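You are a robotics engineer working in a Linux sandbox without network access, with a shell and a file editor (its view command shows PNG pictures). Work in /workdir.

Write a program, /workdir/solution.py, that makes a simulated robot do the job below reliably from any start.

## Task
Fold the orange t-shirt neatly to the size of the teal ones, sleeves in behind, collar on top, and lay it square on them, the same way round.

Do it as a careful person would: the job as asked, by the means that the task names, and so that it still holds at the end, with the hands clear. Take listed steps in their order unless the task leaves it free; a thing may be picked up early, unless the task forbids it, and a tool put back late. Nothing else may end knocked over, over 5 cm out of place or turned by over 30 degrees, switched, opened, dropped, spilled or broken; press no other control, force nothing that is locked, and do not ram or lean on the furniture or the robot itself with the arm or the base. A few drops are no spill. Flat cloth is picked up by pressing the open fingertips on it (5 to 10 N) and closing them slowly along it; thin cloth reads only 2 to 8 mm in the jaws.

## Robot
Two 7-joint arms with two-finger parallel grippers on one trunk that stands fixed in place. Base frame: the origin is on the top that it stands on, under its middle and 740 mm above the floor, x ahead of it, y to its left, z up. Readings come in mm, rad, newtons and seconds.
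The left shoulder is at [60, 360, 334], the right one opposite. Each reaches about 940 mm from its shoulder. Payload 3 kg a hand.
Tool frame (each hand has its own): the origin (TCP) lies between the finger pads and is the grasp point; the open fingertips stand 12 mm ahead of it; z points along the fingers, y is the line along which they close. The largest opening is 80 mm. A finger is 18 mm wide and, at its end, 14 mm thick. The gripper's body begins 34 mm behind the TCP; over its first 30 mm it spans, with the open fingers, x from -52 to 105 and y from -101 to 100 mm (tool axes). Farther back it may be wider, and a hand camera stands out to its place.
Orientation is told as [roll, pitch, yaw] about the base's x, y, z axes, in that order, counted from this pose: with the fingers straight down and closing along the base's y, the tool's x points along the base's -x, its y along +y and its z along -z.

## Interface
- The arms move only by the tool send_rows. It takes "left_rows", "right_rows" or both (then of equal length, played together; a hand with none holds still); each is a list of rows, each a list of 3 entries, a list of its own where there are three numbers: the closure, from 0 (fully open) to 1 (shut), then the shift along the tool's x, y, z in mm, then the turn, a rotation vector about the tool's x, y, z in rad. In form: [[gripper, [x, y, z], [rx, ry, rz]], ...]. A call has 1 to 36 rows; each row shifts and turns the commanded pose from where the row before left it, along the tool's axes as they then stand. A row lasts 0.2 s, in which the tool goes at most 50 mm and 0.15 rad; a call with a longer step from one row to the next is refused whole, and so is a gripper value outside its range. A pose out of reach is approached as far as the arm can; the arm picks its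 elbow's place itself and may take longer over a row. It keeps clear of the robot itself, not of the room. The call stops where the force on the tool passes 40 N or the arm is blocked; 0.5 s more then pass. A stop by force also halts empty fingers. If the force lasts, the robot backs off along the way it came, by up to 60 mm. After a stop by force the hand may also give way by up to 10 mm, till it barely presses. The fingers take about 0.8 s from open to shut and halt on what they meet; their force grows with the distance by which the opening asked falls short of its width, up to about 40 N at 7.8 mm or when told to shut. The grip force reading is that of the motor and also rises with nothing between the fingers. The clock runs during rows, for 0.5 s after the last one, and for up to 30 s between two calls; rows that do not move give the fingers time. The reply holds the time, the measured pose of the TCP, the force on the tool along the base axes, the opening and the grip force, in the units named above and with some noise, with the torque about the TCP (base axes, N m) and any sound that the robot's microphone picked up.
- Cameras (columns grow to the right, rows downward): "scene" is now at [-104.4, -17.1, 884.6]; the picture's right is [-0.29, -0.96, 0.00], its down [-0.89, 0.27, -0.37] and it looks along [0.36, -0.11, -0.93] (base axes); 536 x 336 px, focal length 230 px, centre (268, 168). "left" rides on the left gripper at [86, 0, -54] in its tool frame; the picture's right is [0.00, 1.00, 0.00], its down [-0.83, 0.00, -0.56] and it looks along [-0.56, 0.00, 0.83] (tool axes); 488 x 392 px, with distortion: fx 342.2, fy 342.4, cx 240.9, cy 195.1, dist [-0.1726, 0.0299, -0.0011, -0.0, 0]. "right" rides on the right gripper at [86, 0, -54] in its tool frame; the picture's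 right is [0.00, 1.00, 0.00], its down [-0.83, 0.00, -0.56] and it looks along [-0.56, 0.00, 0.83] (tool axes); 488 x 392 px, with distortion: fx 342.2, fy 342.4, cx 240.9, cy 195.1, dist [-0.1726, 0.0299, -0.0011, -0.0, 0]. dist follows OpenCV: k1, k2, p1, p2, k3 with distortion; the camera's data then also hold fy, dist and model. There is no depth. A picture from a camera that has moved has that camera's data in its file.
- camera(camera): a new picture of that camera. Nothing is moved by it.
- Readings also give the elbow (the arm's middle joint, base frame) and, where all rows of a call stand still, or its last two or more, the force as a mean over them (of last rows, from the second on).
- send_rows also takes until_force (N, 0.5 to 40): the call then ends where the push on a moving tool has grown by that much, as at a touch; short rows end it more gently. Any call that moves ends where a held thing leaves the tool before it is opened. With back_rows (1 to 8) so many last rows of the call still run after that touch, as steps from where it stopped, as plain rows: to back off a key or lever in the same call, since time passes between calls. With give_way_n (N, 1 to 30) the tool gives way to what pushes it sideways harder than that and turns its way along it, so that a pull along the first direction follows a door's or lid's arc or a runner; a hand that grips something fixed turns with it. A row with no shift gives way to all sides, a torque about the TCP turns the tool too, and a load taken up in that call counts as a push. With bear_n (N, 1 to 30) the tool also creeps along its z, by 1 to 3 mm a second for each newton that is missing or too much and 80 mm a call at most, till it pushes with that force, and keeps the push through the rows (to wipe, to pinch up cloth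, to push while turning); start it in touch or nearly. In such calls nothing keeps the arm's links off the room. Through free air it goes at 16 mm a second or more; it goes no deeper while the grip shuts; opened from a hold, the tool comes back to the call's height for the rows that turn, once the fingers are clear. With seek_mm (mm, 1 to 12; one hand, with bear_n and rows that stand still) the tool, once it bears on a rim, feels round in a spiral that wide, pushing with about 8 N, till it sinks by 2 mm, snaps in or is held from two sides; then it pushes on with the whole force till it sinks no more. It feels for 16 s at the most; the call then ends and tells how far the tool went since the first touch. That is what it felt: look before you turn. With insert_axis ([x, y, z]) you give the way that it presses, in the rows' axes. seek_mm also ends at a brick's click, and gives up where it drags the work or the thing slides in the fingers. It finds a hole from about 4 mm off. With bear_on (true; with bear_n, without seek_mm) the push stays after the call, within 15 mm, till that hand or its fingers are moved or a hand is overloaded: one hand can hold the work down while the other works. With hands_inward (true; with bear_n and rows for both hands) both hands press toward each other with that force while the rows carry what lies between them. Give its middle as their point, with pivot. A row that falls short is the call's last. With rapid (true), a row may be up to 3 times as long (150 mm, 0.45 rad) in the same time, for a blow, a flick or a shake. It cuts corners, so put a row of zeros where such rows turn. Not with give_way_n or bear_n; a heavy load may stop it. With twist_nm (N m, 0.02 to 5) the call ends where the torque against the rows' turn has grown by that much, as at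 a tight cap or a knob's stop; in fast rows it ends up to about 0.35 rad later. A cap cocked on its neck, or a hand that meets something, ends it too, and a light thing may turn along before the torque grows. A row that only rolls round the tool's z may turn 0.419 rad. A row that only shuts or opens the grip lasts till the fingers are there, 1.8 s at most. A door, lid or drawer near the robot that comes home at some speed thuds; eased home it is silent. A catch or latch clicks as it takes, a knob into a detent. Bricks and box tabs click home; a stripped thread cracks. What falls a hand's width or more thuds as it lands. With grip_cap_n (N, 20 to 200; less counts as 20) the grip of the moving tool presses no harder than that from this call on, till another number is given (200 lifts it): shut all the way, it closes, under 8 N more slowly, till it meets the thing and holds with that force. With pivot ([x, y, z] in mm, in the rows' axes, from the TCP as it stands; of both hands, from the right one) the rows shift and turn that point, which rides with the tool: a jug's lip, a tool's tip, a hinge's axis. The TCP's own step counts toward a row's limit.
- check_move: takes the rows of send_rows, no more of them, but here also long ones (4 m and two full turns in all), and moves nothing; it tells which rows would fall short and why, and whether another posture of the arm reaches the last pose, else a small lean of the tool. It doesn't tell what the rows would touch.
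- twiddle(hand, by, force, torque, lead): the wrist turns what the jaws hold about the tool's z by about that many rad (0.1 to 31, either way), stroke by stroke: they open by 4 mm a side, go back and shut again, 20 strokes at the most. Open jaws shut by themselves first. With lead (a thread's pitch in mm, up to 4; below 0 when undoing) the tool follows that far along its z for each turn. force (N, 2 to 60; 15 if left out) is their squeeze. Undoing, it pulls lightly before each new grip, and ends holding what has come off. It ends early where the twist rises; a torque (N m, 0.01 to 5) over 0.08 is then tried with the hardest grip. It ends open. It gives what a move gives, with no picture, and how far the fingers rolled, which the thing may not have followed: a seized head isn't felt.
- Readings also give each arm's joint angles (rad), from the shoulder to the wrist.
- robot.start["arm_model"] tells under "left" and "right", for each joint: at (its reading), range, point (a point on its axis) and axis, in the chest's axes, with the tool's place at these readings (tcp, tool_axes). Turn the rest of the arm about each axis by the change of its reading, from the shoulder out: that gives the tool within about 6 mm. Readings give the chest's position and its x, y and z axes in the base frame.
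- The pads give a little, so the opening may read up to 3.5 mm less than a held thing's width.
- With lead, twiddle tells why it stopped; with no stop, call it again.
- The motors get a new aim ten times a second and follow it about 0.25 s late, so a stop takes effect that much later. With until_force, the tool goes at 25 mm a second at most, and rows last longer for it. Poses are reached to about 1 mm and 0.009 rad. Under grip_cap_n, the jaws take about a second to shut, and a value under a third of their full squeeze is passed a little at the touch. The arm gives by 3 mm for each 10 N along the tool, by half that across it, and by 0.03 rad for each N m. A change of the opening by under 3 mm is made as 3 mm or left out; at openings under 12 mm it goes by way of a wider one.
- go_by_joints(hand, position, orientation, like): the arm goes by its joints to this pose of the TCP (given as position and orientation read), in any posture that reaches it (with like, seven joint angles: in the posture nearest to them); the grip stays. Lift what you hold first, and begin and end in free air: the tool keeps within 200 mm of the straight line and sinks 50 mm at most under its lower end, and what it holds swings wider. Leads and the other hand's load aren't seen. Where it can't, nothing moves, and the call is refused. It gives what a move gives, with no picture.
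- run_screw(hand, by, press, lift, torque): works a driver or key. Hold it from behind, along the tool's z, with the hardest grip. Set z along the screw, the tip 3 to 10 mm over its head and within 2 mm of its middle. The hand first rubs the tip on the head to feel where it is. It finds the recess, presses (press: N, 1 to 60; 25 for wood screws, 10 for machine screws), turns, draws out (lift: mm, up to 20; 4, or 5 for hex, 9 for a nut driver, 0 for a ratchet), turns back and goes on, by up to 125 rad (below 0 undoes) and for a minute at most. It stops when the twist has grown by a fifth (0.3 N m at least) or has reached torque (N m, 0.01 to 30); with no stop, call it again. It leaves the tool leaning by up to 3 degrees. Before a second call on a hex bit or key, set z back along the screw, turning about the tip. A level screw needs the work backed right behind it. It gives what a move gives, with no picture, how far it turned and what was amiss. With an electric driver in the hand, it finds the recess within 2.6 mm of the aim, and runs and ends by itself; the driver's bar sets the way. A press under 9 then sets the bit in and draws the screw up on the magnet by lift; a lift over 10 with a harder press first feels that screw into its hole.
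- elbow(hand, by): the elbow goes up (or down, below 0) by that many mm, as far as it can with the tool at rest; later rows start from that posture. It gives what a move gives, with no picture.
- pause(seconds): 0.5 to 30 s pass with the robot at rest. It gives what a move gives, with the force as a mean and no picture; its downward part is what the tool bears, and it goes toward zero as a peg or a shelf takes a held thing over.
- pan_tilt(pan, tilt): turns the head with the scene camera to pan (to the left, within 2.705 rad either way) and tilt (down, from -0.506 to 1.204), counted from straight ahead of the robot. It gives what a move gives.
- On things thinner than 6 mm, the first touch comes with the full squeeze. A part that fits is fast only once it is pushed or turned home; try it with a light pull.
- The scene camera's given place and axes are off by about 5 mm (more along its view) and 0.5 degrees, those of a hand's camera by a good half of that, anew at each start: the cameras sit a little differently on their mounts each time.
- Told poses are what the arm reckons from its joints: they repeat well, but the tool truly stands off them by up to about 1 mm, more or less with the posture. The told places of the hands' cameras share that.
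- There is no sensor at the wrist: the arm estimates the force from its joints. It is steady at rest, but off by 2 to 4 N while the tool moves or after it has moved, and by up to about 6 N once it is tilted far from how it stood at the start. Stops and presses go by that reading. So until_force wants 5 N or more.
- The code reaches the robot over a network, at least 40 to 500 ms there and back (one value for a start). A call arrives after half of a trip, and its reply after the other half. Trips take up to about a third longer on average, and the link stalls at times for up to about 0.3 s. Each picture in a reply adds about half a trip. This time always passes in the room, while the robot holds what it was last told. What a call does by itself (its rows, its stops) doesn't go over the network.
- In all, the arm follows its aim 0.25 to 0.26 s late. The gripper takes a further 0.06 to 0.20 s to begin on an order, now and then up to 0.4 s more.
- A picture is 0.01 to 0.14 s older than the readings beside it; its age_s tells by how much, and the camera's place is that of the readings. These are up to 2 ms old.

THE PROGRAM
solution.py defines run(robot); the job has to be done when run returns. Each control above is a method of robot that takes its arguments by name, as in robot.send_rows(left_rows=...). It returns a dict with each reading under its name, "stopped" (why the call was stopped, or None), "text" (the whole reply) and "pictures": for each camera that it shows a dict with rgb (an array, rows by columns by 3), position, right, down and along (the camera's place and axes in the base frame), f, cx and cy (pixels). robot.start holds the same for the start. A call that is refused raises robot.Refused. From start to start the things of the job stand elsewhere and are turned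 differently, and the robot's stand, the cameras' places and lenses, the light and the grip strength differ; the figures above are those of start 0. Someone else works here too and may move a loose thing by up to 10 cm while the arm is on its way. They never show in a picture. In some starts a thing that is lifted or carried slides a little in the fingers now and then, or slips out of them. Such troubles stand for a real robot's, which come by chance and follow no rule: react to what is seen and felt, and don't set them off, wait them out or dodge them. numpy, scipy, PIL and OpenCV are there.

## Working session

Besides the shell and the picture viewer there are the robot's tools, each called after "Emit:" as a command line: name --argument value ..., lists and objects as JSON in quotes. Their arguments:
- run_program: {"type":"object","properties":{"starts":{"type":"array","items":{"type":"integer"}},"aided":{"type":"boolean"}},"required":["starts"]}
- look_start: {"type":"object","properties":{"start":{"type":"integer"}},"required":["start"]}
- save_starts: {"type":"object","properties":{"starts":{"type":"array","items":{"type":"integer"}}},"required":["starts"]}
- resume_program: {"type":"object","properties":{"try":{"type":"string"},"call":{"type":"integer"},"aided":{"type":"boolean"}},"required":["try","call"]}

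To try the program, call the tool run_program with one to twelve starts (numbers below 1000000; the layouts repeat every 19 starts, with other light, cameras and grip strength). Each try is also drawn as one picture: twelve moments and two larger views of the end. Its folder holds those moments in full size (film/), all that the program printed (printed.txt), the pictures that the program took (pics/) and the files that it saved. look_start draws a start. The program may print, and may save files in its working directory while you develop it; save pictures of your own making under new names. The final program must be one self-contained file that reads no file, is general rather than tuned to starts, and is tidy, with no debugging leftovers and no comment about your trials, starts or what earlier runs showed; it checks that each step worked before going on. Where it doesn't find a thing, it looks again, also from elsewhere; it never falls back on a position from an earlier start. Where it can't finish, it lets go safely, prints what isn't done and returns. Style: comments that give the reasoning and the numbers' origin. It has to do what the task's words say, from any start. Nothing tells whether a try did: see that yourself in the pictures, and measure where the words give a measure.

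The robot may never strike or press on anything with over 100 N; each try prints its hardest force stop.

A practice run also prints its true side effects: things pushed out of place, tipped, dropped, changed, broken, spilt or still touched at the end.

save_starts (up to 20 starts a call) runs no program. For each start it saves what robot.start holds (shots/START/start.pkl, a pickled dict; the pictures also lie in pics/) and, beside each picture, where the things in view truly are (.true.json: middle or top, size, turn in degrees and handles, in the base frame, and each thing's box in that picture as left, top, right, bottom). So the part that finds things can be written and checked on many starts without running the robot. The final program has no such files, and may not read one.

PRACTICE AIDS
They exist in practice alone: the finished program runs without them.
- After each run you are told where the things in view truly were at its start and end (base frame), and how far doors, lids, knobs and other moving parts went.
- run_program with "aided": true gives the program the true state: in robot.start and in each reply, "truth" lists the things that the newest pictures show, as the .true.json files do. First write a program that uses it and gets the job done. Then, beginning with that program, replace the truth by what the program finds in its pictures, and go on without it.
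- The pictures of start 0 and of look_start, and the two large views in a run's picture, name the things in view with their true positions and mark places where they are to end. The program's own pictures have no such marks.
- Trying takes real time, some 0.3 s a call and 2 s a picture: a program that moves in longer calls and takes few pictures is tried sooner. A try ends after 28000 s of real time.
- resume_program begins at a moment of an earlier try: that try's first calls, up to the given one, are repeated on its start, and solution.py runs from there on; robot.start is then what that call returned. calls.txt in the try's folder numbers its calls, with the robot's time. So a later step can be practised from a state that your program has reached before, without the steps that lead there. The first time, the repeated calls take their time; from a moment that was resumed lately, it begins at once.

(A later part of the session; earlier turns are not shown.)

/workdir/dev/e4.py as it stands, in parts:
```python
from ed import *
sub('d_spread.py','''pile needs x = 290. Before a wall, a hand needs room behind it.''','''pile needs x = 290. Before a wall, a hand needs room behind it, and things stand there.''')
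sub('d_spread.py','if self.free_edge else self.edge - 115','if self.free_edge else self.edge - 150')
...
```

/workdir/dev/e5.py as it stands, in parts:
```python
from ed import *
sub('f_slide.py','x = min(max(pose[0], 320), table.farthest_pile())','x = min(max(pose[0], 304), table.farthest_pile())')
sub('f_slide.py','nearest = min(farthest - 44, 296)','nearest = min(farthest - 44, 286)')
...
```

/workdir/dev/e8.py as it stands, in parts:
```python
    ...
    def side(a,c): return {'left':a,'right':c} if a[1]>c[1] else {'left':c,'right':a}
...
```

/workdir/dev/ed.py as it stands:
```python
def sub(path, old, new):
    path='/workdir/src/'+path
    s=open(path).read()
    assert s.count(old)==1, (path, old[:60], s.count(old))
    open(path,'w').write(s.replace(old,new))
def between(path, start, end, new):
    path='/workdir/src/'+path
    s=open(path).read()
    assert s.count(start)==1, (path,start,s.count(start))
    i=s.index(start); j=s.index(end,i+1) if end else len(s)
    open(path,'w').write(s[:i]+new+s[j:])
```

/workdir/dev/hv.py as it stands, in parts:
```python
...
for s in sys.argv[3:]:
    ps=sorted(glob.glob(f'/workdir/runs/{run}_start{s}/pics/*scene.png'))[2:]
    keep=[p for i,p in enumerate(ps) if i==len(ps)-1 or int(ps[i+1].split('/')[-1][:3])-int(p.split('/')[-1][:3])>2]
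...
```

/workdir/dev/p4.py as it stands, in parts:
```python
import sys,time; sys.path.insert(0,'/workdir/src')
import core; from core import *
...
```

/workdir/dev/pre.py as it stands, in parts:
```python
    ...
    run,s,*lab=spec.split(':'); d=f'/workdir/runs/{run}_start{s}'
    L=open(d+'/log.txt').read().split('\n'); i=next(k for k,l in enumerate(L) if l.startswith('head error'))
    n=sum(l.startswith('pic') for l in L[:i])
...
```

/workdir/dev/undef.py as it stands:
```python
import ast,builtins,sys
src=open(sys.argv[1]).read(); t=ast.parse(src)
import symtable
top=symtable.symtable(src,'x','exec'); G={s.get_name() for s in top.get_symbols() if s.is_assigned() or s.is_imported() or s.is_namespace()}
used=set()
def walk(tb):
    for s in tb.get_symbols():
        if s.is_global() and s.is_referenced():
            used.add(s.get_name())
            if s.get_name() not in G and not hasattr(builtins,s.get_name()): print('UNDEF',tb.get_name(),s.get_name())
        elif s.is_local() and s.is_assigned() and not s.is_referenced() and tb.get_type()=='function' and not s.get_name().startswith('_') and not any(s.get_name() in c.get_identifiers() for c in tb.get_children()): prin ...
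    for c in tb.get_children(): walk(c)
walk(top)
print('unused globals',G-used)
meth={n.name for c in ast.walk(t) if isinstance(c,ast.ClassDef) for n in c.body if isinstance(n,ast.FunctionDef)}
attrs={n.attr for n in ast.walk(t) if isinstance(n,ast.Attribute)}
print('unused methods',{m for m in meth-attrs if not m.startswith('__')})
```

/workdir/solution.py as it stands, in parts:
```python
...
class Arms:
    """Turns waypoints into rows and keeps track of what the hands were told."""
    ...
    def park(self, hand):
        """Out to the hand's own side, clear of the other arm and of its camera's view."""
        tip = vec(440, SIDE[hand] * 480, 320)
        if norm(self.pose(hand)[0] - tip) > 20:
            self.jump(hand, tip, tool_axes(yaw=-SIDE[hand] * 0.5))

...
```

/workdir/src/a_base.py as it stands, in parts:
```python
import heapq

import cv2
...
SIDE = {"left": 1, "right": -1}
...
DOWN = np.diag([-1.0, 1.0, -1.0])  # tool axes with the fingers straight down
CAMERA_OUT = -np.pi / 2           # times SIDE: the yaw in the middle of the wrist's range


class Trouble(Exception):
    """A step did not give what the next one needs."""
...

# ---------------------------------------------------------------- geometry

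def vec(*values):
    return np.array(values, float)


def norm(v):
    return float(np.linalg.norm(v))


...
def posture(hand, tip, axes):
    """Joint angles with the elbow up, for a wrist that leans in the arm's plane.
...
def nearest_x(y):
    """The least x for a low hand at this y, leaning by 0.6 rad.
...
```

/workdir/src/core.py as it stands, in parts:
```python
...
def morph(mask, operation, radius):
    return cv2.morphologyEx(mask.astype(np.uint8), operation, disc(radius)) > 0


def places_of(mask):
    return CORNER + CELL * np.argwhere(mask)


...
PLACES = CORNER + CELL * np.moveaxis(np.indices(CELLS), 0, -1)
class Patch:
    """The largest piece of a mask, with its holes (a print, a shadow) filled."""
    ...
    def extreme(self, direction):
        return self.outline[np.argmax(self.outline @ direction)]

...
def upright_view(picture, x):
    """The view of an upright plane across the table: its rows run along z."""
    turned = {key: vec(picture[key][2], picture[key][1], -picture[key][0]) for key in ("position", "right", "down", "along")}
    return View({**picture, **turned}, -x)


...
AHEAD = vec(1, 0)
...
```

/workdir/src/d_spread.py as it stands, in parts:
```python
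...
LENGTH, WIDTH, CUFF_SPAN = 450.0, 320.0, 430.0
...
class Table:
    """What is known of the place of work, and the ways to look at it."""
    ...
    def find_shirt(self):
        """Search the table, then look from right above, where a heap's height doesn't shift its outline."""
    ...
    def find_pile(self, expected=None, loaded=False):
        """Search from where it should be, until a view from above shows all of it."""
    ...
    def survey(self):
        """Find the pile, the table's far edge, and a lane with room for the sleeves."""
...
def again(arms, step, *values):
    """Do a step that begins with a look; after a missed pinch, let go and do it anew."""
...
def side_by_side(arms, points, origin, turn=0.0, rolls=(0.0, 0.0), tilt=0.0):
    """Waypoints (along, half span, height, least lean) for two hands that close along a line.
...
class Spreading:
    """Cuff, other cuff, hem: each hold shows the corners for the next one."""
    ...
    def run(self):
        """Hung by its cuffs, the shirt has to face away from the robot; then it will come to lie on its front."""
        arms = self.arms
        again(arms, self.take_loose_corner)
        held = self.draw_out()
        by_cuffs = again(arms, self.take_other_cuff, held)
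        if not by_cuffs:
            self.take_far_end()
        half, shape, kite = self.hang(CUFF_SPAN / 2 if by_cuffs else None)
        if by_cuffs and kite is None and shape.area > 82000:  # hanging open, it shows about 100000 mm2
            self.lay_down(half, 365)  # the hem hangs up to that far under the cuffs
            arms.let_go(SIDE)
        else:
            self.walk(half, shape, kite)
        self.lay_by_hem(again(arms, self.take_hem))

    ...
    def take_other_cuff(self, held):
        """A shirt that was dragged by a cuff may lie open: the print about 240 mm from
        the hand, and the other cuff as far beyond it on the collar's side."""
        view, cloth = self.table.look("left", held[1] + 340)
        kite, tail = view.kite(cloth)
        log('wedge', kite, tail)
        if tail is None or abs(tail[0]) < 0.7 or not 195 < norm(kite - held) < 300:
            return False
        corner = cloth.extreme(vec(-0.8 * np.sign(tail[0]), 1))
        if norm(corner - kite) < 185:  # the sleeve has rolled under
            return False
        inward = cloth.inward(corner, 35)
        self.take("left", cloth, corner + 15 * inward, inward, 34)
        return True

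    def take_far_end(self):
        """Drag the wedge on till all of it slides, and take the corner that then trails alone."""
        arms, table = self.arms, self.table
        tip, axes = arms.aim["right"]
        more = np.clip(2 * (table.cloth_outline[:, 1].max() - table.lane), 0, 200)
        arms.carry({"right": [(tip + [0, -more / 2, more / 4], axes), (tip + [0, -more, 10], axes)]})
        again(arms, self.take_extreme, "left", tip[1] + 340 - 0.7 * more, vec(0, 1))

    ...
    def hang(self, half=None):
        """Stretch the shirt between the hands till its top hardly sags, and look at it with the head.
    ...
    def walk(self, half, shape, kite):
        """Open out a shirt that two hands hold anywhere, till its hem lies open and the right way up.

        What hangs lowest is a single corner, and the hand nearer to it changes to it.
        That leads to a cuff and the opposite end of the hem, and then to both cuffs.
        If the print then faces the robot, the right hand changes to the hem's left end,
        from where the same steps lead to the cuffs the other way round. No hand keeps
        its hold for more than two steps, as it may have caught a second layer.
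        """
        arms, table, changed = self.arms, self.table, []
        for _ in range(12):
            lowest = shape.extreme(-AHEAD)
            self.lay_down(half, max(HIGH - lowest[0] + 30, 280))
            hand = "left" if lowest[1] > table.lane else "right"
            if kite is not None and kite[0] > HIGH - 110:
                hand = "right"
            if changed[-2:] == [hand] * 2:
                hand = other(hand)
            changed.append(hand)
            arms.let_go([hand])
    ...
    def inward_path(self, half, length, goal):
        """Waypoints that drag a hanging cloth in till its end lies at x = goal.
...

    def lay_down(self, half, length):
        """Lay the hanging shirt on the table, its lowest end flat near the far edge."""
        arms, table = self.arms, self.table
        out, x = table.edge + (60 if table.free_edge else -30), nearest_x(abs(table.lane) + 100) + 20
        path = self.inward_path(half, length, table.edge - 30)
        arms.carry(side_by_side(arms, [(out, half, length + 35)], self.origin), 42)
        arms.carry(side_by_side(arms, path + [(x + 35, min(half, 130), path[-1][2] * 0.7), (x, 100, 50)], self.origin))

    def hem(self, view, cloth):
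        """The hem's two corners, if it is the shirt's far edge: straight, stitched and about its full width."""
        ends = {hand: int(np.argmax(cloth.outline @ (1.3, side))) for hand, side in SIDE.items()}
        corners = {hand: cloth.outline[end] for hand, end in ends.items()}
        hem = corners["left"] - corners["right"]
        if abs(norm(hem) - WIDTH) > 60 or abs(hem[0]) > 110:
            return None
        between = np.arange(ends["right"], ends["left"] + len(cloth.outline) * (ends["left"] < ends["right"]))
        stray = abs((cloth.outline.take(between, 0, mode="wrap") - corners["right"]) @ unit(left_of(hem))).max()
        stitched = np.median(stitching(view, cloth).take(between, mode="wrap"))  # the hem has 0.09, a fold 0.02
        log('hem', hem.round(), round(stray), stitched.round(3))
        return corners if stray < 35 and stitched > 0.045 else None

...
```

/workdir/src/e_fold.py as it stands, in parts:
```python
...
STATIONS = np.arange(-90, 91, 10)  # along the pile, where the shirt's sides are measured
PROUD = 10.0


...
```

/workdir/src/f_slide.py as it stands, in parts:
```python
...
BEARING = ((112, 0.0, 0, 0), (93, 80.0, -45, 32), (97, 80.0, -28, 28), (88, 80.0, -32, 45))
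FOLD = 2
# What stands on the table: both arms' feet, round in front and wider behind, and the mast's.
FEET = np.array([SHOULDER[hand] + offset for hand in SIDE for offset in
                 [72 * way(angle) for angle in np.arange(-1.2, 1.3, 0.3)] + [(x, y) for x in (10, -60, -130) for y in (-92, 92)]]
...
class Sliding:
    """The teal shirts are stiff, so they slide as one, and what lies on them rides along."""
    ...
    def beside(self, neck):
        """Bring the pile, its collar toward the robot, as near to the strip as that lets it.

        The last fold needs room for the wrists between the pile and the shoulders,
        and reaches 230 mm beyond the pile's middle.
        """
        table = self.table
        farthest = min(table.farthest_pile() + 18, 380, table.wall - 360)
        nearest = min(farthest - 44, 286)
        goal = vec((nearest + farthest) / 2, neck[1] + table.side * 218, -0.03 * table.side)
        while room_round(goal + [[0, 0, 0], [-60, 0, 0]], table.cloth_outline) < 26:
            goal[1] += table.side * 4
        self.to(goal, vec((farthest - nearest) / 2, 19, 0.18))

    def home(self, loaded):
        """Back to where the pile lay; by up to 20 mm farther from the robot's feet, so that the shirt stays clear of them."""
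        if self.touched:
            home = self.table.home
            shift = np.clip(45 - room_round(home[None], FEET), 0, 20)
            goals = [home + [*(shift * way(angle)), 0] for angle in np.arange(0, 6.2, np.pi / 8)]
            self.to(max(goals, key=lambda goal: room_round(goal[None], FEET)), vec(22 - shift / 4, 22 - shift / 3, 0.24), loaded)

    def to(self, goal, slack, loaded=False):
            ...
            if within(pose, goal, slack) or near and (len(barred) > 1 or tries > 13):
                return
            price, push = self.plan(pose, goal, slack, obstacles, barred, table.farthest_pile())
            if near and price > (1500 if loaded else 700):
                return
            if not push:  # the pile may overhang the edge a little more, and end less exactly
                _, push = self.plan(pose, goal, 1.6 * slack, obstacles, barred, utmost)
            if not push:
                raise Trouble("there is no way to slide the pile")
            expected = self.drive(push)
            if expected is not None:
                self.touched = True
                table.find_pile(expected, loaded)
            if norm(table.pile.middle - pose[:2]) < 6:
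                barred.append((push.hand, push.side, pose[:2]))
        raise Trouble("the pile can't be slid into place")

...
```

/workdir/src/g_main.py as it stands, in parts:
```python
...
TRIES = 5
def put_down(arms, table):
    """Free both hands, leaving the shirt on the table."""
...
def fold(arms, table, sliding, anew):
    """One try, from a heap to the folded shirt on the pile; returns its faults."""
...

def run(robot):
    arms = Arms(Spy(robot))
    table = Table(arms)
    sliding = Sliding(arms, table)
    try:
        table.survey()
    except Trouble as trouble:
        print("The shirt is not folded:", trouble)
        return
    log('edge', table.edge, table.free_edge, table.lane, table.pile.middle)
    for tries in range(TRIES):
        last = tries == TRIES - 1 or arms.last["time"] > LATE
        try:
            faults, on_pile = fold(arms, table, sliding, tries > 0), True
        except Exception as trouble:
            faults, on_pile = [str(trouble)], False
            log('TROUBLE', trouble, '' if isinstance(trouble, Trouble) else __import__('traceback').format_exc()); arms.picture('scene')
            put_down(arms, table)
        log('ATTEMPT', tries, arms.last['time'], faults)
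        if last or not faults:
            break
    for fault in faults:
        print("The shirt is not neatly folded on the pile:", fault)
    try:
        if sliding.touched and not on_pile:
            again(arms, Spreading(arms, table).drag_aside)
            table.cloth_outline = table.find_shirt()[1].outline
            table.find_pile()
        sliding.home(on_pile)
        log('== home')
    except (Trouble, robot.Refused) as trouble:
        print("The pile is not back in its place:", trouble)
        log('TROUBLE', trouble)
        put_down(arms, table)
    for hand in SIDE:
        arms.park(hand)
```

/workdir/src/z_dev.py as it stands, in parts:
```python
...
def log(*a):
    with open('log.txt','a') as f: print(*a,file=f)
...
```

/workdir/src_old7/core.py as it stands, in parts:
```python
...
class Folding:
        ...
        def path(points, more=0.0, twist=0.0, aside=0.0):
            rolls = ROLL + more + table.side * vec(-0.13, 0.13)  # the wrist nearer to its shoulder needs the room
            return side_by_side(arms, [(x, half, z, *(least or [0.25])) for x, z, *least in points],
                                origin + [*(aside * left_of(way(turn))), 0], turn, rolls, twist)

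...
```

```bash
cd /workdir; cp -r src src_old11; cat dev/hv.py | head -30; cat > /tmp/kz.py <<'E'
import sys,glob,json,re
sys.path.insert(0,'/workdir/src')
from core import *
from PIL import Image
for s in (134,136,139,145,146,149,159):
    d='/workdir/runs/071_start%d'%s
    t=open(d+'/log.txt').read(); e=re.search(r'edge (\S+) \S+ (\S+)',t); edge,lane=float(e[1]),float(e[2])
    for f in sorted(glob.glob(d+'/pics/*scene.png'))[2:]:
        try: j=json.load(open(f[:-4]+'.json'))
        except Exception as ex: continue
        p={k:(np.array(v) if isinstance(v,list) else v) for k,v in j.items()}; p['rgb']=np.array(Image.open(f).convert('RGB'))
        try:
            view=upright_view(p,min(edge+60,430))
            shape=Patch(view.orange&(abs(PLACES[...,1]-lane)<280)&(PLACES[...,0]>-10))
            if shape.area<60000 or shape.points[:,0].max()<490: continue
            blue=places_of(morph(shape.mask,cv2.MORPH_CLOSE,20)&(view.warmth<np.median(view.warmth[shape.mask])-1.25))
            if len(blue)>15:
                k=blue.mean(0); w=lambda z:np.ptp(shape.points[abs(shape.points[:,0]-z)<4,1]) if (abs(shape.points[:,0]-z)<4).any() else 0
                print(s,f[-14:],'low',shape.extreme(-AHEAD).round(),shape.area,len(blue),'kite',round(k[0]),round(k[1]-lane),'w',w(k[0]),w(k[0]-50))
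        except Exception as ex: print(s,f[-14:],repr(ex)[:80]); break
E
cd src; cat [a-y]_*.py > core.py; timeout 60 python /tmp/kz.py
```

```text
import sys,glob
from u import *
run=sys.argv[1]; cols=int(sys.argv[2]); rows=[]
ims=[]
for s in sys.argv[3:]:
    ps=sorted(glob.glob(f'/workdir/runs/{run}_start{s}/pics/*scene.png'))[2:]
    keep=[p for i,p in enumerate(ps) if i==len(ps)-1 or int(ps[i+1].split('/')[-1][:3])-int(p.split('/')[-1][:3])>2]
    row=[]
    for p in keep:
        c=loadpic(p); im=c['rgb'][0:200,160:420]
        im=np.ascontiguousarray(cv2.resize(im,(1900//cols,int(1900//cols*200/260))))
        cv2.putText(im,s+'/'+p.split('/')[-1][:3],(3,16),0,.5,(0,0,255),1); row.append(im)
    row+= [np.zeros_like(row[0])]*(-len(row)%cols); ims+=row
save('/tmp/m0.png',tile(ims,cols))
134 /090_scene.png low [160.  24.] 94972.0 184 kite 416 -25 w 278.0 286.0
134 /327_scene.png low [ 74. -29.] 90296.0 92 kite 404 -49 w 226.0 234.0
134 /395_scene.png low [125.  66.] 102212.0 160 kite 410 2 w 272.0 270.0
134 /432_scene.png low [  -8. -119.] 84684.0 129 kite 293 -38 w 190.0 178.0
136 /092_scene.png low [ 150. -110.] 104432.0 60 kite 409 -62 w 286.0 292.0
136 /159_scene.png low [ 152. -240.] 101152.0 122 kite 426 -1 w 288.0 292.0
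136 /232_scene.png low [ 215. -183.] 66968.0 146 kite 416 51 w 350.0 270.0
136 /350_scene.png low [158. -35.] 111280.0 192 kite 411 -41 w 314.0 314.0
139 /091_scene.png low [   6. -127.] 96488.0 165 kite 296 -86 w 268.0 284.0
139 /189_scene.png low [  59. -111.] 106804.0 138 kite 313 -80 w 316.0 320.0
145 /444_scene.png low [212.  26.] 67412.0 17 kite 339 54 w 244.0 216.0
145 /507_scene.png low [98. 57.] 90736.0 18 kite 430 59 w 252.0 238.0
146 /091_scene.png low [160.   5.] 100280.0 39 kite 430 -53 w 330.0 296.0
149 /173_scene.png low [ 131. -129.] 90892.0 154 kite 357 8 w 284.0 264.0
149 /194_scene.png low [198. -94.] 78300.0 41 kite 316 23 w 268.0 248.0
149 /243_scene.png low [ 127. -142.] 86244.0 95 kite 362 47 w 306.0 268.0
149 /261_scene.png low [  50. -187.] 122088.0 205 kite 337 29 w 340.0 320.0
149 /318_scene.png low [130. -99.] 78884.0 123 kite 425 -137 w 304.0 274.0
159 /046_scene.png low [ 168. -100.] 93504.0 54 kite 455 3 w 372.0 308.0
159 /068_scene.png low [115. -78.] 87388.0 80 kite 350 46 w 268.0 264.0
159 /255_scene.png low [166. -16.] 90060.0 131 kite 366 29 w 304.0 284.0
159 /281_scene.png low [180. 159.] 76568.0 143 kite 341 145 w 206.0 266.0
159 /311_scene.png low [180.  -4.] 75720.0 306 kite 396 117 w 232.0 228.0
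159 /347_scene.png low [82. 65.] 81892.0 292 kite 221 31 w 132.0 94.0
159 /366_scene.png low [112. -36.] 91136.0 233 kite 321 48 w 268.0 236.0
159 /384_scene.png low [50. -9.] 105600.0 268 kite 314 28 w 292.0 298.0
159 /582_scene.png low [104. -36.] 95896.0 119 kite 361 -2 w 248.0 260.0
159 /584_scene.png low [126. -44.] 92328.0 143 kite 370 -8 w 258.0 270.0
```

```bash
cd /workdir; cat src/b_see.py
```

```text
# ------------------------------------------------------------------ seeing

CELL = 2.0                   # mm a cell in the views from above
CORNER = vec(-240.0, -800.0)  # base x, y of cell 0, 0; rows run along x
CELLS = (500, 830)


def project(picture, points):
    """Pixels of base-frame points; far outside the picture where it can't see them."""
    rays = points - np.asarray(picture["position"])
    depth = rays @ np.asarray(picture["along"])
    x, y = (rays @ np.asarray(picture[k]) / np.maximum(depth, 1e-3) for k in ("right", "down"))
    r2 = np.minimum(x * x + y * y, 99)
    if "dist" in picture:
        k1, k2, p1, p2, k3 = picture["dist"]
        k = 1 + r2 * (k1 + r2 * (k2 + r2 * k3))
        x, y = (x * k + 2 * p1 * x * y + p2 * (r2 + 2 * x * x),
                y * k + 2 * p2 * x * y + p1 * (r2 + 2 * y * y))
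    pixels = np.stack([picture["cx"] + picture["f"] * x,
                       picture["cy"] + picture.get("fy", picture["f"]) * y], -1)
    pixels[(depth < 1) | (r2 > (1.3 if "dist" in picture else 9))] = -1e4
    return pixels.astype(np.float32)


def sample(picture, places, height):
    """Colours of a 2-D array of x, y places at a height; black where unseen."""
    points = np.concatenate([places, np.full(places.shape[:-1] + (1,), float(height))], -1)
    pixels = project(picture, points)
    return cv2.remap(picture["rgb"], pixels[..., 0], pixels[..., 1], cv2.INTER_LINEAR).astype(np.float32)


def disc(radius):
    size = 2 * int(round(radius / CELL)) + 1
    return cv2.getStructuringElement(cv2.MORPH_ELLIPSE, (size, size))


def morph(mask, operation, radius):
    return cv2.morphologyEx(mask.astype(np.uint8), operation, disc(radius)) > 0


def places_of(mask):
    return CORNER + CELL * np.argwhere(mask)


def at(grid, places):
    cells = np.rint((np.asarray(places) - CORNER) / CELL).astype(int)
    cells = np.clip(cells, 0, np.array(CELLS) - 1)
    return grid[cells[..., 0], cells[..., 1]]


PLACES = CORNER + CELL * np.moveaxis(np.indices(CELLS), 0, -1)


class Patch:
    """The largest piece of a mask, with its holes (a print, a shadow) filled."""

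    def __init__(self, mask):
        labels, count = ndimage.label(morph(morph(mask, cv2.MORPH_OPEN, 2), cv2.MORPH_CLOSE, 3))
        self.area = 0.0
        self.mask = np.zeros(CELLS, bool)
        self.points = self.outline = np.zeros((0, 2))
        if not count:
            return
        self.mask = ndimage.binary_fill_holes(labels == 1 + np.argmax(np.bincount(labels.ravel())[1:]))
        self.points = places_of(self.mask)
        self.area = len(self.points) * CELL ** 2
        self.middle = self.points.mean(0)
        rings, _ = cv2.findContours(self.mask.astype(np.uint8), cv2.RETR_EXTERNAL, cv2.CHAIN_APPROX_NONE)
        ring = CORNER + CELL * max(rings, key=len)[:, 0, ::-1]
        if np.sum(ring[:, 0] * np.roll(ring[:, 1], -1) - ring[:, 1] * np.roll(ring[:, 0], -1)) < 0:
            ring = ring[::-1]
        ring = ndimage.gaussian_filter1d(ring, 1.0, axis=0, mode="wrap")
        ring = np.vstack([ring, ring[:1]])
        run = np.r_[0, np.cumsum(np.linalg.norm(np.diff(ring, axis=0), axis=1))]
        even = np.arange(0, run[-1], CELL)
        self.outline = np.stack([np.interp(even, run, c) for c in ring.T], -1)  # anticlockwise

    def extreme(self, direction):
        return self.outline[np.argmax(self.outline @ direction)]

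    def inward(self, place, radius=45):
        """From a place on the outline toward the cloth around it."""
        near = self.points[np.linalg.norm(self.points - place, axis=1) < radius]
        return unit(near.mean(0) - place)

    def corners(self, least=0.8):
        """Indices into the outline where it turns outward sharply, over 24 mm each way."""
        before = self.outline - np.roll(self.outline, 12, 0)
        after = np.roll(self.outline, -12, 0) - self.outline
        bend = wrap(np.arctan2(after[:, 1], after[:, 0]) - np.arctan2(before[:, 1], before[:, 0]))
        peak = ndimage.maximum_filter1d(bend, 21, mode="wrap")
        return np.flatnonzero((bend == peak) & (bend > least))


class Box:
    """The rectangle round a folded shirt; `top` points to its collar end.

    It is set by the way that most of the outline runs. Without a guess for
    `top`, that is the short side with the notch and the sloping shoulders.
    """

    def __init__(self, patch, guess=None):
        along = np.roll(patch.outline, -5, 0) - np.roll(patch.outline, 5, 0)
        runs = np.exp(4j * np.arctan2(along[:, 1], along[:, 0]))
        mean = runs.mean()
        for _ in range(3):
            mean = runs[abs(np.angle(runs / mean)) < 1.0].mean()
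        sides = [way(np.angle(mean) / 4 + k * np.pi / 2) for k in range(4)]

        def notched(top):
            reach = patch.points @ top
            return np.ptp(reach) - np.count_nonzero(reach > reach.max() - 20) / 10

        self.top = max(sides, key=notched if guess is None else lambda top: top @ guess)
        self.side = -left_of(self.top)
        ends = np.percentile(patch.points @ self.top, [0.2, 99.8])
        flanks = np.percentile(patch.points @ self.side, [0.5, 99.5])
        self.length, self.width = np.ptp(ends) + CELL, np.ptp(flanks) + CELL
        self.middle = ends.mean() * self.top + flanks.mean() * self.side
        self.fill = patch.area / (self.length * self.width)

    def corners(self):
        return np.array([self.middle + i * self.length / 2 * self.top + j * self.width / 2 * self.side
                         for i, j in ((1, 1), (1, -1), (-1, -1), (-1, 1))])

    def outside(self, place):
        """How far a place lies outside the rectangle (below 0: inside)."""
        offset = np.asarray(place) - self.middle
        return np.maximum(abs(offset @ self.top) - self.length / 2, abs(offset @ self.side) - self.width / 2)


class View:
    """A picture laid flat at one height and sorted by colour.

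    Ratios of the channels hardly change with the light. In logs of red to green
    and green to blue, the table has about 0.15, 0.1, the floor 0.3, 0.2, the
    orange cloth 0.65, 0.6 and the teal cloth -0.4, 0.
    """

    def __init__(self, picture, height=3.0):
        self.picture = picture
        self.rgb = sample(picture, PLACES, height)
        self.seen = morph(self.rgb.max(-1) > 0, cv2.MORPH_ERODE, 4)
        red, green, blue = np.moveaxis(np.log(cv2.GaussianBlur(self.rgb, (0, 0), 0.6) + 4), -1, 0)
        self.warmth = red - blue
        self.light = green
        self.orange = self.seen & (red - green > 0.42) & (self.warmth > 0.8)
        self.teal = self.seen & (red - green < -0.14) & (green - blue > -0.15)
        self.blue = self.seen & (self.warmth < -0.15) & (green - blue < -0.15)

    def kite(self, cloth):
        """The print on the chest: its place, and the way to the hem if its tail shows.

        The kite's two blue panes have about 900 mm2; its thin white tail
        runs from 45 to 75 mm below their middle.
        """
        hull = np.zeros(CELLS, np.uint8)
        cv2.fillConvexPoly(hull, cv2.convexHull(np.argwhere(cloth.mask)[:, ::-1].astype(np.int32)), 1)
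        blue = places_of(morph(self.blue & (hull > 0), cv2.MORPH_OPEN, 2))
        if len(blue) < 25:
            return None, None
        middle = blue.mean(0)
        distance = np.linalg.norm(PLACES - middle, axis=-1)
        pale = cv2.morphologyEx(-self.warmth, cv2.MORPH_TOPHAT, disc(6)) > 0.2
        tail = places_of(pale & morph(cloth.mask, cv2.MORPH_ERODE, 4) & (distance > 44) & (distance < 85))
        return middle, unit(tail.mean(0) - middle) if len(tail) > 8 else None

    def far_edge(self):
        """Where the table ends ahead, and whether it ends in free air.

        The robot stands square to the table, so the edge is a step that most of
        a row shows: to the warmer floor, or else to the shade at a wall's foot.
        """
        x = PLACES[:, 0, 0]
        plain = (self.seen & ~morph(self.orange | self.teal, cv2.MORPH_DILATE, 8)
                 & (abs(PLACES[..., 1]) < 330) & (PLACES[..., 0] > 230))
        both = plain[:-6] & plain[6:]
        rows = np.flatnonzero(both.sum(1) > 80)

        def step(grid):
            return np.array([np.median((grid[r + 6] - grid[r])[both[r]]) for r in rows])

        warmer, darker = step(self.warmth), -step(self.light)
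        free = warmer.max() > 0.1
        rise = warmer if free else darker
        strong = np.flatnonzero(rise > 0.6 * rise.max())
        return float(np.mean(x[rows[strong[strong < strong[0] + 8]] + 3])), bool(free)


def upright_view(picture, x):
    """The view of an upright plane across the table: its rows run along z."""
    turned = {key: vec(picture[key][2], picture[key][1], -picture[key][0]) for key in ("position", "right", "down", "along")}
    return View({**picture, **turned}, -x)


def stitching(view, cloth):
    """How plainly a line of stitches runs 9 to 24 mm inside each point of the outline.

    Cuffs and the hem have one, folds do not. The darkness of the line against
    its two sides is averaged over 44 mm of the outline.
    """
    along = np.roll(cloth.outline, -5, 0) - np.roll(cloth.outline, 5, 0)
    along /= np.linalg.norm(along, axis=1, keepdims=True) + 1e-9
    depths = np.arange(5.0, 29.0)
    inside = cloth.outline[:, None] + depths[None, :, None] * (along @ [[0, 1], [-1, 0]])[:, None]
    red = np.log(sample(view.picture, inside, 3)[..., 0] + 4)
    line = np.minimum(red[:, :-8], red[:, 8:]) - red[:, 4:-4]
    line = ndimage.maximum_filter1d(np.clip(line, -0.1, 0.12), 3, axis=1)
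    return ndimage.uniform_filter1d(line, 22, axis=0, mode="wrap").max(1)


def collar(cloth, near, ahead):
    """The middle between the collar's peaks, the heading from the hem to it, and the misfit.

    It is sought at the cloth's end in the direction `ahead`, up to 30 mm beside
    `near`. The profile is the flat shirt's: peaks 52 mm from the middle, the neck
    13 mm and the shoulder seams, 125 mm out, 38 mm below them.
    """
    offsets = cloth.points - near
    columns = np.clip(np.rint(offsets @ left_of(ahead) / CELL).astype(int) + 60, 0, 120)
    far = np.full(121, -999.0)
    np.maximum.at(far, columns, offsets @ ahead)
    across = np.arange(-42, 43) * CELL
    profile = -np.interp(abs(across), [0, 20, 38, 51, 62, 125], [13, 12, 7, 0, 12, 38])
    fits = []
    for shift in range(-15, 16):
        seen = far[18 + shift:103 + shift] - profile
        for slope in np.arange(-0.24, 0.25, 0.02):
            x = np.median(seen - slope * across)
            fits.append((np.minimum(abs(seen - slope * across - x), 25).mean(), x, shift * CELL, slope))
    misfit, x, y, slope = min(fits)
    return near + x * ahead + y * left_of(ahead), heading(ahead) - np.arctan(slope), misfit
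```

```bash
cd /workdir/dev; cat > /tmp/e1.py <<'E'
import sys; sys.path.insert(0,'/workdir/dev')
from ed import *
sub('a_base.py','''# ---------------------------------------------------------------- geometry
''','''class Stuck(Trouble):
    """No pushes lead the pile to its goal."""


# ---------------------------------------------------------------- geometry
''')
sub('a_base.py','import heapq\n','''"""Fold the orange t-shirt to the size of the teal ones and leave it square on them.

1. The heap is opened out by its cuffs and its hem, and laid on its front.
2. Both sleeves are turned in over its back, which leaves a strip.
3. The teal pile is slid next to the strip: the folded shirt is too limp to carry.
4. The strip is hung from its shoulders and folded in half on the pile, collar on top.
5. The result is measured and neatened, and the pile is slid back to its place.
"""
import heapq
''')
sub('a_base.py','''times SIDE: the yaw in the middle of the wrist's range
''','''times SIDE: the yaw in the middle of the wrist's range
LATE = 1100.0                     # s; a clean try takes about 350, and none is begun after this
''')
sub('f_slide.py','raise Trouble("there is no way to slide the pile")','raise Stuck("there is no way to slide the pile")')
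sub('f_slide.py','nearest = min(farthest - 44, 286)','nearest = min(farthest - 44, 320)')
sub('f_slide.py','\nFOLD = 2\n','\nFOLD = 2  # the index of that side\n')
sub('f_slide.py','''        The last fold needs room for the wrists between the pile and the shoulders,
        and reaches''','''        The last fold needs room for the wrists between the pile and the shoulders (with
        the pile nearer than 320 mm, the elbows swing far back), and reaches''')
sub('f_slide.py','''(with
        the pile nearer than 320 mm, the elbows swing far back), and reaches 230 mm beyond the pile's middle.''','''(with
        the pile nearer than 320 mm, the elbows swing far back), and it reaches 230 mm
        beyond the pile's middle.''')
sub('e_fold.py','PROUD = 10.0\n','PROUD = 10.0   # beyond the pile, from where a tuck pays: the task allows 15 mm\n')
sub('d_spread.py','''        by_cuffs = again(arms, self.take_other_cuff, held)
        if not by_cuffs:
            self.take_far_end()
        half, shape, kite = self.hang(CUFF_SPAN / 2 if by_cuffs else None)
        if by_cuffs and kite is None and shape.area > 82000:  # hanging open, it shows about 100000 mm2
''','''        to_hem = again(arms, self.take_other_cuff, held)
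        if to_hem is None:
            self.take_far_end()
        half, shape, kite = self.hang(None if to_hem is None else CUFF_SPAN / 2)
        # With the hem away from the robot, so is the print; hanging open, the shirt shows about 100000 mm2.
        if to_hem is not None and (kite is None or to_hem[0] > 0) and shape.area > 82000:
''')
sub('d_spread.py','''        """A shirt that was dragged by a cuff may lie open: the print about 240 mm from
        the hand, and the other cuff as far beyond it on the collar's side."""''','''        """A shirt that was dragged by a cuff may lie open: the print about 240 mm from
        the hand, and the other cuff as far beyond it on the collar's side.

        Returns the way from the print to the hem, or None if there is no such cuff.
        """''')
sub('d_spread.py','''norm(kite - held) < 300:
            return False''','''norm(kite - held) < 300:
            return None''')
sub('d_spread.py','''rolled under
            return False''','''rolled under
            return None''')
sub('d_spread.py','''inward, 34)
        return True''','''inward, 34)
        return tail''')
sub('d_spread.py','''        for _ in range(12):
            lowest''','''        while len(changed) < 10 and (not changed or arms.last["time"] < LATE):
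            lowest''')
between('d_spread.py','    def lay_down(self, half, length):','    def hem(self, view, cloth):','''    def lay_down(self, half, length):
        """Lay the hanging shirt on the table, its lowest end flat near the far edge.

        The longer it hangs, the higher the hands come in, and the more their wrists
        lean ahead; or else the elbows would swing back to the wall behind the robot.
        """
        arms, table = self.arms, self.table
        out, x = table.edge + (60 if table.free_edge else -30), nearest_x(abs(table.lane) + 100) + 20
        *path, taut = self.inward_path(half, length, table.edge - 30)
        least = float(np.interp(length, [365, 400], [0.3, 0.65]))
        sinking = (x + 35 + max(taut[2] - 250, 0) / 4, min(half, 130), 0.7 * taut[2], least)
        arms.carry(side_by_side(arms, [(out, half, length + 35)], self.origin), 42)
        arms.carry(side_by_side(arms, path + [(*taut, least), sinking, (x, 100, 50)], self.origin))

''')
between('g_main.py','def run(robot):',None,'''def run(robot):
    arms = Arms(robot)
    table = Table(arms)
    sliding = Sliding(arms, table)
    # The last two come from measuring a part of a picture that shows no cloth.
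    failures = (Trouble, robot.Refused, ValueError, IndexError)
    try:
        table.survey()
    except failures as trouble:
        print("The shirt is not folded:", trouble)
        return
    stuck = 0
    for tries in range(TRIES):
        try:
            faults, on_pile = fold(arms, table, sliding, tries > 0), True
        except failures as trouble:
            faults, on_pile = [str(trouble)], False
            stuck += isinstance(trouble, Stuck)  # dragging the shirt out of the pile's way helps once or never
            put_down(arms, table)
        if not faults or stuck > 1 or arms.last["time"] > LATE:
            break
        print("Beginning anew:", "; ".join(faults))
    for fault in faults:
        print("The shirt is not neatly folded on the pile:", fault)
    try:
        if sliding.touched and not on_pile:
            again(arms, Spreading(arms, table).drag_aside)
            table.cloth_outline = table.find_shirt()[1].outline
            table.find_pile()
        sliding.home(on_pile)
    except failures as trouble:
        print("The pile is not back in its place:", trouble)
        put_down(arms, table)
    for hand in SIDE:
        arms.park(hand)
''')
E
python /tmp/e1.py; cat > /workdir/dev/tidy.py <<'E'
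import ast,glob,re,sys
src=''.join(open(f).read() for f in sorted(glob.glob('/workdir/src/[a-y]_*.py')))
lines=src.split('\n'); drop=set()
for n in ast.walk(ast.parse(src)):
    if isinstance(n,ast.Expr) and isinstance(n.value,ast.Call) and getattr(n.value.func,'id','')=='log':
        drop|=set(range(n.lineno-1,n.end_lineno))
out='\n'.join(l for i,l in enumerate(lines) if i not in drop)
out=re.sub(r'\n+(# -{5,})',r'\n\n\n\1',out).rstrip('\n')+'\n'
if len(sys.argv)>1: out=out.replace('LATE = 1100.0','LATE = %.1f'%float(sys.argv[1]))
open('/workdir/solution.py','w').write(out)
compile(out,'s','exec'); print(len(out.split('\n')),'lines')
E
python /workdir/dev/tidy.py; python /workdir/dev/undef.py /workdir/solution.py; grep -n "log(\|Spy\|trial\|start [0-9]" /workdir/solution.py; python -m pyflakes /workdir/solution.py 2>&1 | head
cat > /tmp/q.py <<'E'
import sys; sys.path.insert(0,'/workdir')
from solution import *
class A:
    aim={h:(vec(550,s*200-100,400),DOWN) for h,s in SIDE.items()}
    def carry(s,w,p=0):
        for h in w:
            print('  ',h,' '.join('(%d,%d,%d q2 %.2f q6 %.1f l%.2f)'%(*t,posture(h,t,a)[1],posture(h,t,a)[5],np.arccos(-a[2,2])) for t,a in w[h][-5:])); s.aim[h]=w[h][-1]
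for edge,lane in ((495,-100),(345,0)):
  for half,length in ((215,365),(208,398),(133,515)):
    a=A(); t=Table(a); t.edge,t.free_edge,t.lane=edge,True,lane
    print(edge,half,length); Spreading(a,t).lay_down(half,length)
E
python /tmp/q.py | grep -v "^   \w* ([0-9]*,-*[0-9]*,[0-9]* q2 [-.0-9]* q6 [-.0-9]* l[.0-9]*)$"
```

```text
1655 lines
unused local __init__ even
unused local press level
unused local press free
unused local side_by_side along
unused local side_by_side half
unused local side_by_side height
unused local lay_upper_half back
unused local stroke axes
unused local tuck place
unused local tuck axes
unused local put_down axes
unused globals {'run'}
unused methods set()
288:        red, green, blue = np.moveaxis(np.log(cv2.GaussianBlur(self.rgb, (0, 0), 0.6) + 4), -1, 0)
350:    red = np.log(sample(view.picture, inside, 3)[..., 0] + 4)
713:        near = view.seen & (np.linalg.norm(PLACES - place, axis=-1) < 50) & (view.light > np.log(45))
python3.13: No module named pyflakes
495 215 365
   left (252,115,215 q2 -0.45 q6 1.0 l0.30) (242,72,182 q2 -0.28 q6 0.9 l0.30) (232,30,150 q2 -0.11 q6 0.7 l0.30) (215,15,100 q2 -0.01 q6 0.4 l0.00) (197,0,50 q2 0.19 q6 0.2 l0.00)
   right (252,-315,215 q2 -0.63 q6 1.4 l0.51) (242,-272,182 q2 -0.48 q6 1.3 l0.57) (232,-230,150 q2 -0.33 q6 1.1 l0.60) (215,-215,100 q2 -0.12 q6 0.9 l0.66) (197,-200,50 q2 0.11 q6 0.8 l0.69)
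495 208 398
   left (269,21,126 q2 -0.05 q6 0.5 l0.00) (340,43,203 q2 -0.19 q6 0.7 l0.00) (412,64,279 q2 -0.21 q6 0.9 l0.00) (483,86,356 q2 -0.16 q6 1.1 l0.00) (555,108,433 q2 -0.02 q6 1.4 l0.00)
   right (269,-221,126 q2 -0.25 q6 0.9 l0.45) (340,-243,203 q2 -0.54 q6 0.9 l0.09) (412,-264,279 q2 -0.52 q6 1.0 l0.00) (483,-286,356 q2 -0.38 q6 1.1 l0.00) (555,-308,433 q2 -0.20 q6 1.3 l0.00)
   left (251,108,250 q2 -0.29 q6 1.4 l0.63) (242,69,212 q2 -0.17 q6 1.2 l0.63) (232,30,175 q2 -0.02 q6 1.1 l0.63) (215,15,112 q2 -0.05 q6 0.4 l0.00) (197,0,50 q2 0.19 q6 0.2 l0.00)
   right (251,-308,250 q2 -0.58 q6 1.5 l0.63) (242,-269,212 q2 -0.50 q6 1.4 l0.63) (232,-230,175 q2 -0.38 q6 1.2 l0.63) (215,-215,112 q2 -0.17 q6 1.0 l0.66) (197,-200,50 q2 0.11 q6 0.8 l0.69)
495 133 515
   left (316,11,216 q2 -0.19 q6 0.8 l0.00) (376,16,300 q2 -0.22 q6 1.0 l0.00) (435,22,383 q2 -0.17 q6 1.2 l0.00) (495,27,466 q2 -0.04 q6 1.4 l0.00) (555,33,550 q2 0.18 q6 1.7 l0.00)
   right (316,-211,216 q2 -0.61 q6 0.9 l0.09) (376,-216,300 q2 -0.61 q6 1.0 l0.00) (435,-222,383 q2 -0.49 q6 1.2 l0.00) (495,-227,466 q2 -0.33 q6 1.4 l0.00) (555,-233,550 q2 -0.11 q6 1.6 l0.00)
   left (226,33,355 q2 -0.31 q6 1.6 l0.65) (242,31,301 q2 -0.22 q6 1.5 l0.65) (259,30,248 q2 -0.11 q6 1.3 l0.65) (228,15,149 q2 -0.16 q6 0.5 l0.00) (197,0,50 q2 0.19 q6 0.2 l0.00)
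   right (226,-233,355 q2 -0.69 q6 1.8 l0.65) (242,-231,301 q2 -0.59 q6 1.7 l0.65) (259,-230,248 q2 -0.45 q6 1.5 l0.65) (228,-215,149 q2 -0.32 q6 1.1 l0.60) (197,-200,50 q2 0.11 q6 0.8 l0.69)
345 215 365
   left (239,43,120 q2 -0.11 q6 0.4 l0.00) (280,86,190 q2 -0.38 q6 0.7 l0.00) (322,129,260 q2 -0.55 q6 0.9 l0.00) (363,172,330 q2 -0.61 q6 1.1 l0.00) (405,215,400 q2 -0.59 q6 1.3 l0.00)
   right (239,-203,120 q2 -0.21 q6 0.9 l0.54) (280,-206,190 q2 -0.50 q6 1.0 l0.30) (322,-209,260 q2 -0.73 q6 1.0 l0.00) (363,-212,330 q2 -0.68 q6 1.1 l0.00) (405,-215,400 q2 -0.59 q6 1.3 l0.00)
   left (217,215,305 q2 -0.95 q6 1.5 l0.30) (200,172,259 q2 -0.80 q6 1.3 l0.36) (183,130,213 q2 -0.59 q6 1.1 l0.42) (159,115,131 q2 -0.22 q6 0.9 l0.60) (135,100,50 q2 0.11 q6 0.5 l0.57)
   right (217,-215,305 q2 -0.95 q6 1.5 l0.30) (200,-172,259 q2 -0.80 q6 1.3 l0.36) (183,-130,213 q2 -0.59 q6 1.1 l0.42) (159,-115,131 q2 -0.22 q6 0.9 l0.60) (135,-100,50 q2 0.11 q6 0.5 l0.57)
345 208 398
   left (189,121,126 q2 -0.22 q6 0.8 l0.51) (243,143,203 q2 -0.55 q6 1.0 l0.24) (297,164,279 q2 -0.75 q6 1.0 l0.00) (351,186,356 q2 -0.69 q6 1.2 l0.00) (405,208,433 q2 -0.58 q6 1.4 l0.00)
   right (189,-121,126 q2 -0.22 q6 0.8 l0.51) (243,-143,203 q2 -0.55 q6 1.0 l0.24) (297,-164,279 q2 -0.75 q6 1.0 l0.00) (351,-186,356 q2 -0.69 q6 1.2 l0.00) (405,-208,433 q2 -0.58 q6 1.4 l0.00)
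   left (212,208,335 q2 -0.70 q6 1.8 l0.63) (202,169,284 q2 -0.61 q6 1.5 l0.63) (191,130,234 q2 -0.47 q6 1.3 l0.63) (163,115,142 q2 -0.27 q6 0.9 l0.57) (135,100,50 q2 0.11 q6 0.5 l0.57)
   right (212,-208,335 q2 -0.70 q6 1.8 l0.63) (202,-169,284 q2 -0.61 q6 1.5 l0.63) (191,-130,234 q2 -0.47 q6 1.3 l0.63) (163,-115,142 q2 -0.27 q6 0.9 l0.57) (135,-100,50 q2 0.11 q6 0.5 l0.57)
345 133 515
   left (225,111,216 q2 -0.59 q6 0.9 l0.15) (270,116,300 q2 -0.71 q6 1.1 l0.00) (315,122,383 q2 -0.67 q6 1.3 l0.00) (360,127,466 q2 -0.56 q6 1.5 l0.00) (405,133,550 q2 -0.41 q6 1.6 l0.00)
   right (225,-111,216 q2 -0.59 q6 0.9 l0.15) (270,-116,300 q2 -0.71 q6 1.1 l0.00) (315,-122,383 q2 -0.67 q6 1.3 l0.00) (360,-127,466 q2 -0.56 q6 1.5 l0.00) (405,-133,550 q2 -0.41 q6 1.6 l0.00)
   left (200,131,369 q2 -0.60 q6 1.8 l0.65) (216,130,304 q2 -0.50 q6 1.6 l0.65) (189,120,219 q2 -0.61 q6 1.1 l0.33) (162,110,134 q2 -0.23 q6 0.9 l0.57) (135,100,50 q2 0.11 q6 0.5 l0.57)
   right (200,-131,369 q2 -0.60 q6 1.8 l0.65) (216,-130,304 q2 -0.50 q6 1.6 l0.65) (189,-120,219 q2 -0.61 q6 1.1 l0.33) (162,-110,134 q2 -0.23 q6 0.9 l0.57) (135,-100,50 q2 0.11 q6 0.5 l0.57)
```

```bash
cd /workdir/dev; python - <<'E'
from ed import *
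sub('d_spread.py','np.interp(length, [365, 400], [0.3, 0.65])','np.interp(taut[2], [215, 250], [0.3, 0.65])')
E
cat wv.py | head -20; ls ../runs/071_start140/pics/*.png | head -16 | xargs -n1 basename | tr '\n' ' '; echo; ls ../runs/071_start145/pics/*.png | head -16 | xargs -n1 basename | tr '\n' ' '; sed -n '/^wedge/,/^TROUBLE/p' ../runs/071_start140/log.txt | head -30 | cut -c1-200
```

```text
import sys,glob,re
from u import *
# wv.py run cols box z start:from:to[:cam] : all hand pictures from on high in a range
run=sys.argv[1]; cols=int(sys.argv[2]); box=tuple(map(float,sys.argv[3].split(','))); z=float(sys.argv[4]); ims=[]
for spec in sys.argv[5:]:
    s,a,b,*cam=spec.split(':')
    for p in sorted(glob.glob(f'/workdir/runs/{run}_start{s}/pics/*.png')):
        n=int(p.split('/')[-1][:3])
        if not int(a)<=n<=int(b) or 'scene' in p or (cam and cam[0] not in p.split('/')[-1]): continue
        c=loadpic(p)
        if c['position'][2]<300: continue
        res=(box[3]-box[2])/(1900//cols)
        im=top(c,*box,res,z); r,g,b_=[np.log(im[...,i]+4.) for i in range(3)]
        if ((r-g>.42)&(r-b_>.8)).sum()*res*res<8000: continue
        im=np.ascontiguousarray(grid(im,*box,res,100)); cv2.putText(im,s+'/'+p.split('/')[-1][:5],(3,16),0,.5,(0,0,255),1); ims.append(im)
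save('/tmp/m0.png',tile(ims,cols))
000_left.png 000_right.png 000_scene.png 006_left.png 008_left.png 012_right.png 013_scene.png 014_right.png 016_right.png 018_right.png 019_right.png 023_right.png 031_left.png 035_left.png 039_left.png 048_scene.png 
000_left.png 000_right.png 000_scene.png 006_left.png 008_left.png 012_right.png 013_scene.png 014_right.png 016_right.png 019_right.png 020_right.png 024_left.png 036_left.png 048_left.png 052_right.png 054_right.png wedge [233.74358974 -64.68376068] None
send t=41.3 r=213 r [ 273 -500   70] F2 g3.0 u-13 q[ 0.5 -0.  -0.9  2.9 -0.5  0.7 -1.3] 
jump t=42.9 r=229 l [ 319 -100  440] F0 g80.0 u29 q[0.5 0.1 0.4 1.6 0.4 1.8 0.9] 
jump t=48.7 r=277 l [174 -58 130] F1 g80.0 u-7 q[ 1.1  0.   0.2  2.6 -0.   0.5 -2.6] 
send t=50.2 r=290 l [174 -58  15] F2 g35.7 u26 q[ 1.3  0.4  0.   2.6 -0.1  0.2 -2.6] 
send t=51.6 r=301 l [175 -59   2] F4 g35.7 u30 q[ 1.3  0.4  0.   2.6 -0.1  0.2 -2.6] 
send t=52.6 r=308 l [175 -60   2] F8 g35.7 u30 q[ 1.3  0.4  0.   2.6 -0.1  0.2 -2.6] 
SHUT 1.6 left joints allow a turn about the tool's z of: [1.92, -4.887]
send t=54.2 r=321 l [175 -60   2] F10 g3.0 u30 q[ 1.3  0.4  0.   2.6 -0.1  0.2 -2.6] 
send t=61.4 r=389 l [373 197 330] F1 g2.9 u-70 q[ 1.3 -0.8 -0.7  2.6 -0.5  1.3 -0.6] r [ 374 -197  329] F-0 g3.0 u-140 q[ 0.8 -0.6 -0.3  2.6 -0.2  1.1 -0.9] 
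send t=64.6 r=413 l [402 221 521] F-2 g2.9 u-56 q[ 1.4 -0.8 -0.6  2.1 -0.4  1.7 -0.7] r [ 403 -222  520] F0 g3.0 u-131 q[ 0.8 -0.6 -0.3  2.1 -0.2  1.6 -1. ] 
hang 221 -4 0 [ 173. -105.] 109668.0 0
send t=66.0 r=426 l [402 221 412] F1 g2.9 u-67 q[ 1.3 -0.8 -0.7  2.4 -0.5  1.5 -0.7] r [ 404 -222  412] F1 g3.0 u-140 q[ 0.8 -0.6 -0.3  2.4 -0.2  1.4 -1. ] 
send t=70.8 r=471 l [135 101  50] F0 g2.7 u80 q[ 2.8 -0.3 -1.9  2.9  0.4  0.5 -1. ] r [ 135 -100   49] F1 g3.0 u-3 q[ 1.3  0.1 -0.2  2.9  0.9  0.7 -1.3] 
send t=72.0 r=485 r [ 135 -100   50] F0 g44.1 u-3 q[ 1.3  0.1 -0.2  2.9  0.9  0.7 -1.3] 
send t=73.2 r=498 r [ 147 -121  140] F-2 g44.1 u-44 q[ 1.2 -0.3 -0.3  3.   0.5  0.9 -1. ] 
send t=75.2 r=520 l [228 262  60] F1 g2.7 u10 q[ 2.2 -0.1 -1.9  2.9  0.1  0.8 -1.4] 
jump t=78.2 r=546 r [321 -60 441] F-2 g44.1 u-54 q[ 0.8 -0.2 -0.2  2.   0.3  1.8  0.7] 
hem [-15. 348.] 9 0.05
send t=79.7 r=560 l [228 261  60] F1 g44.3 u13 q[ 2.2 -0.1 -1.9  2.9  0.1  0.8 -1.3] 
send t=81.0 r=561 l [238 281 150] F1 g44.3 u-140 q[ 2.5  0.6 -2.1  2.9  0.6  1.4 -1.8] 
jump t=86.2 r=567 l [440 480 320] F-1 g44.3 u-143 q[-0.3 -0.5 -0.   2.5 -0.   1.1 -0.8] 
jump t=87.3 r=569 r [320   1 440] F1 g44.1 u-29 q[ 0.9 -0.1 -0.1  1.9  0.4  1.8  0.8] 
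TROUBLE the hem does not lie open 
wedge None None
send t=163.1 r=1024 r [ 273 -300   71] F-2 g4.0 u-19 q[ 0.9 -0.  -0.6  2.9 -0.   0.8 -1. ] 
jump t=166.1 r=1056 l [260 -13 130] F2 g44.3 u-10 q[ 1.   0.   0.1  2.7  0.   0.5 -0.7] 
send t=167.6 r=1072 l [260 -13  15] F1 g36.3 u53 q[ 1.   0.4  0.1  2.6 -0.1  0.2 -0.7] 
send t=169.0 r=1086 l [261 -13   2] F4 g36.1 u59 q[ 1.   0.4  0.   2.6 -0.1  0.1 -0.6] 
SHUT 1.6 left joints allow a turn about the tool's z of: [3.84, -3.665] | stops so far: 1, the hardest at 40 N
```

```bash
cd /workdir/dev; python wv.py 071 4 0,520,-400,400 3 140:24:75 145:36:50 159:28:44 148:28:62
```

```text
(no output)
```

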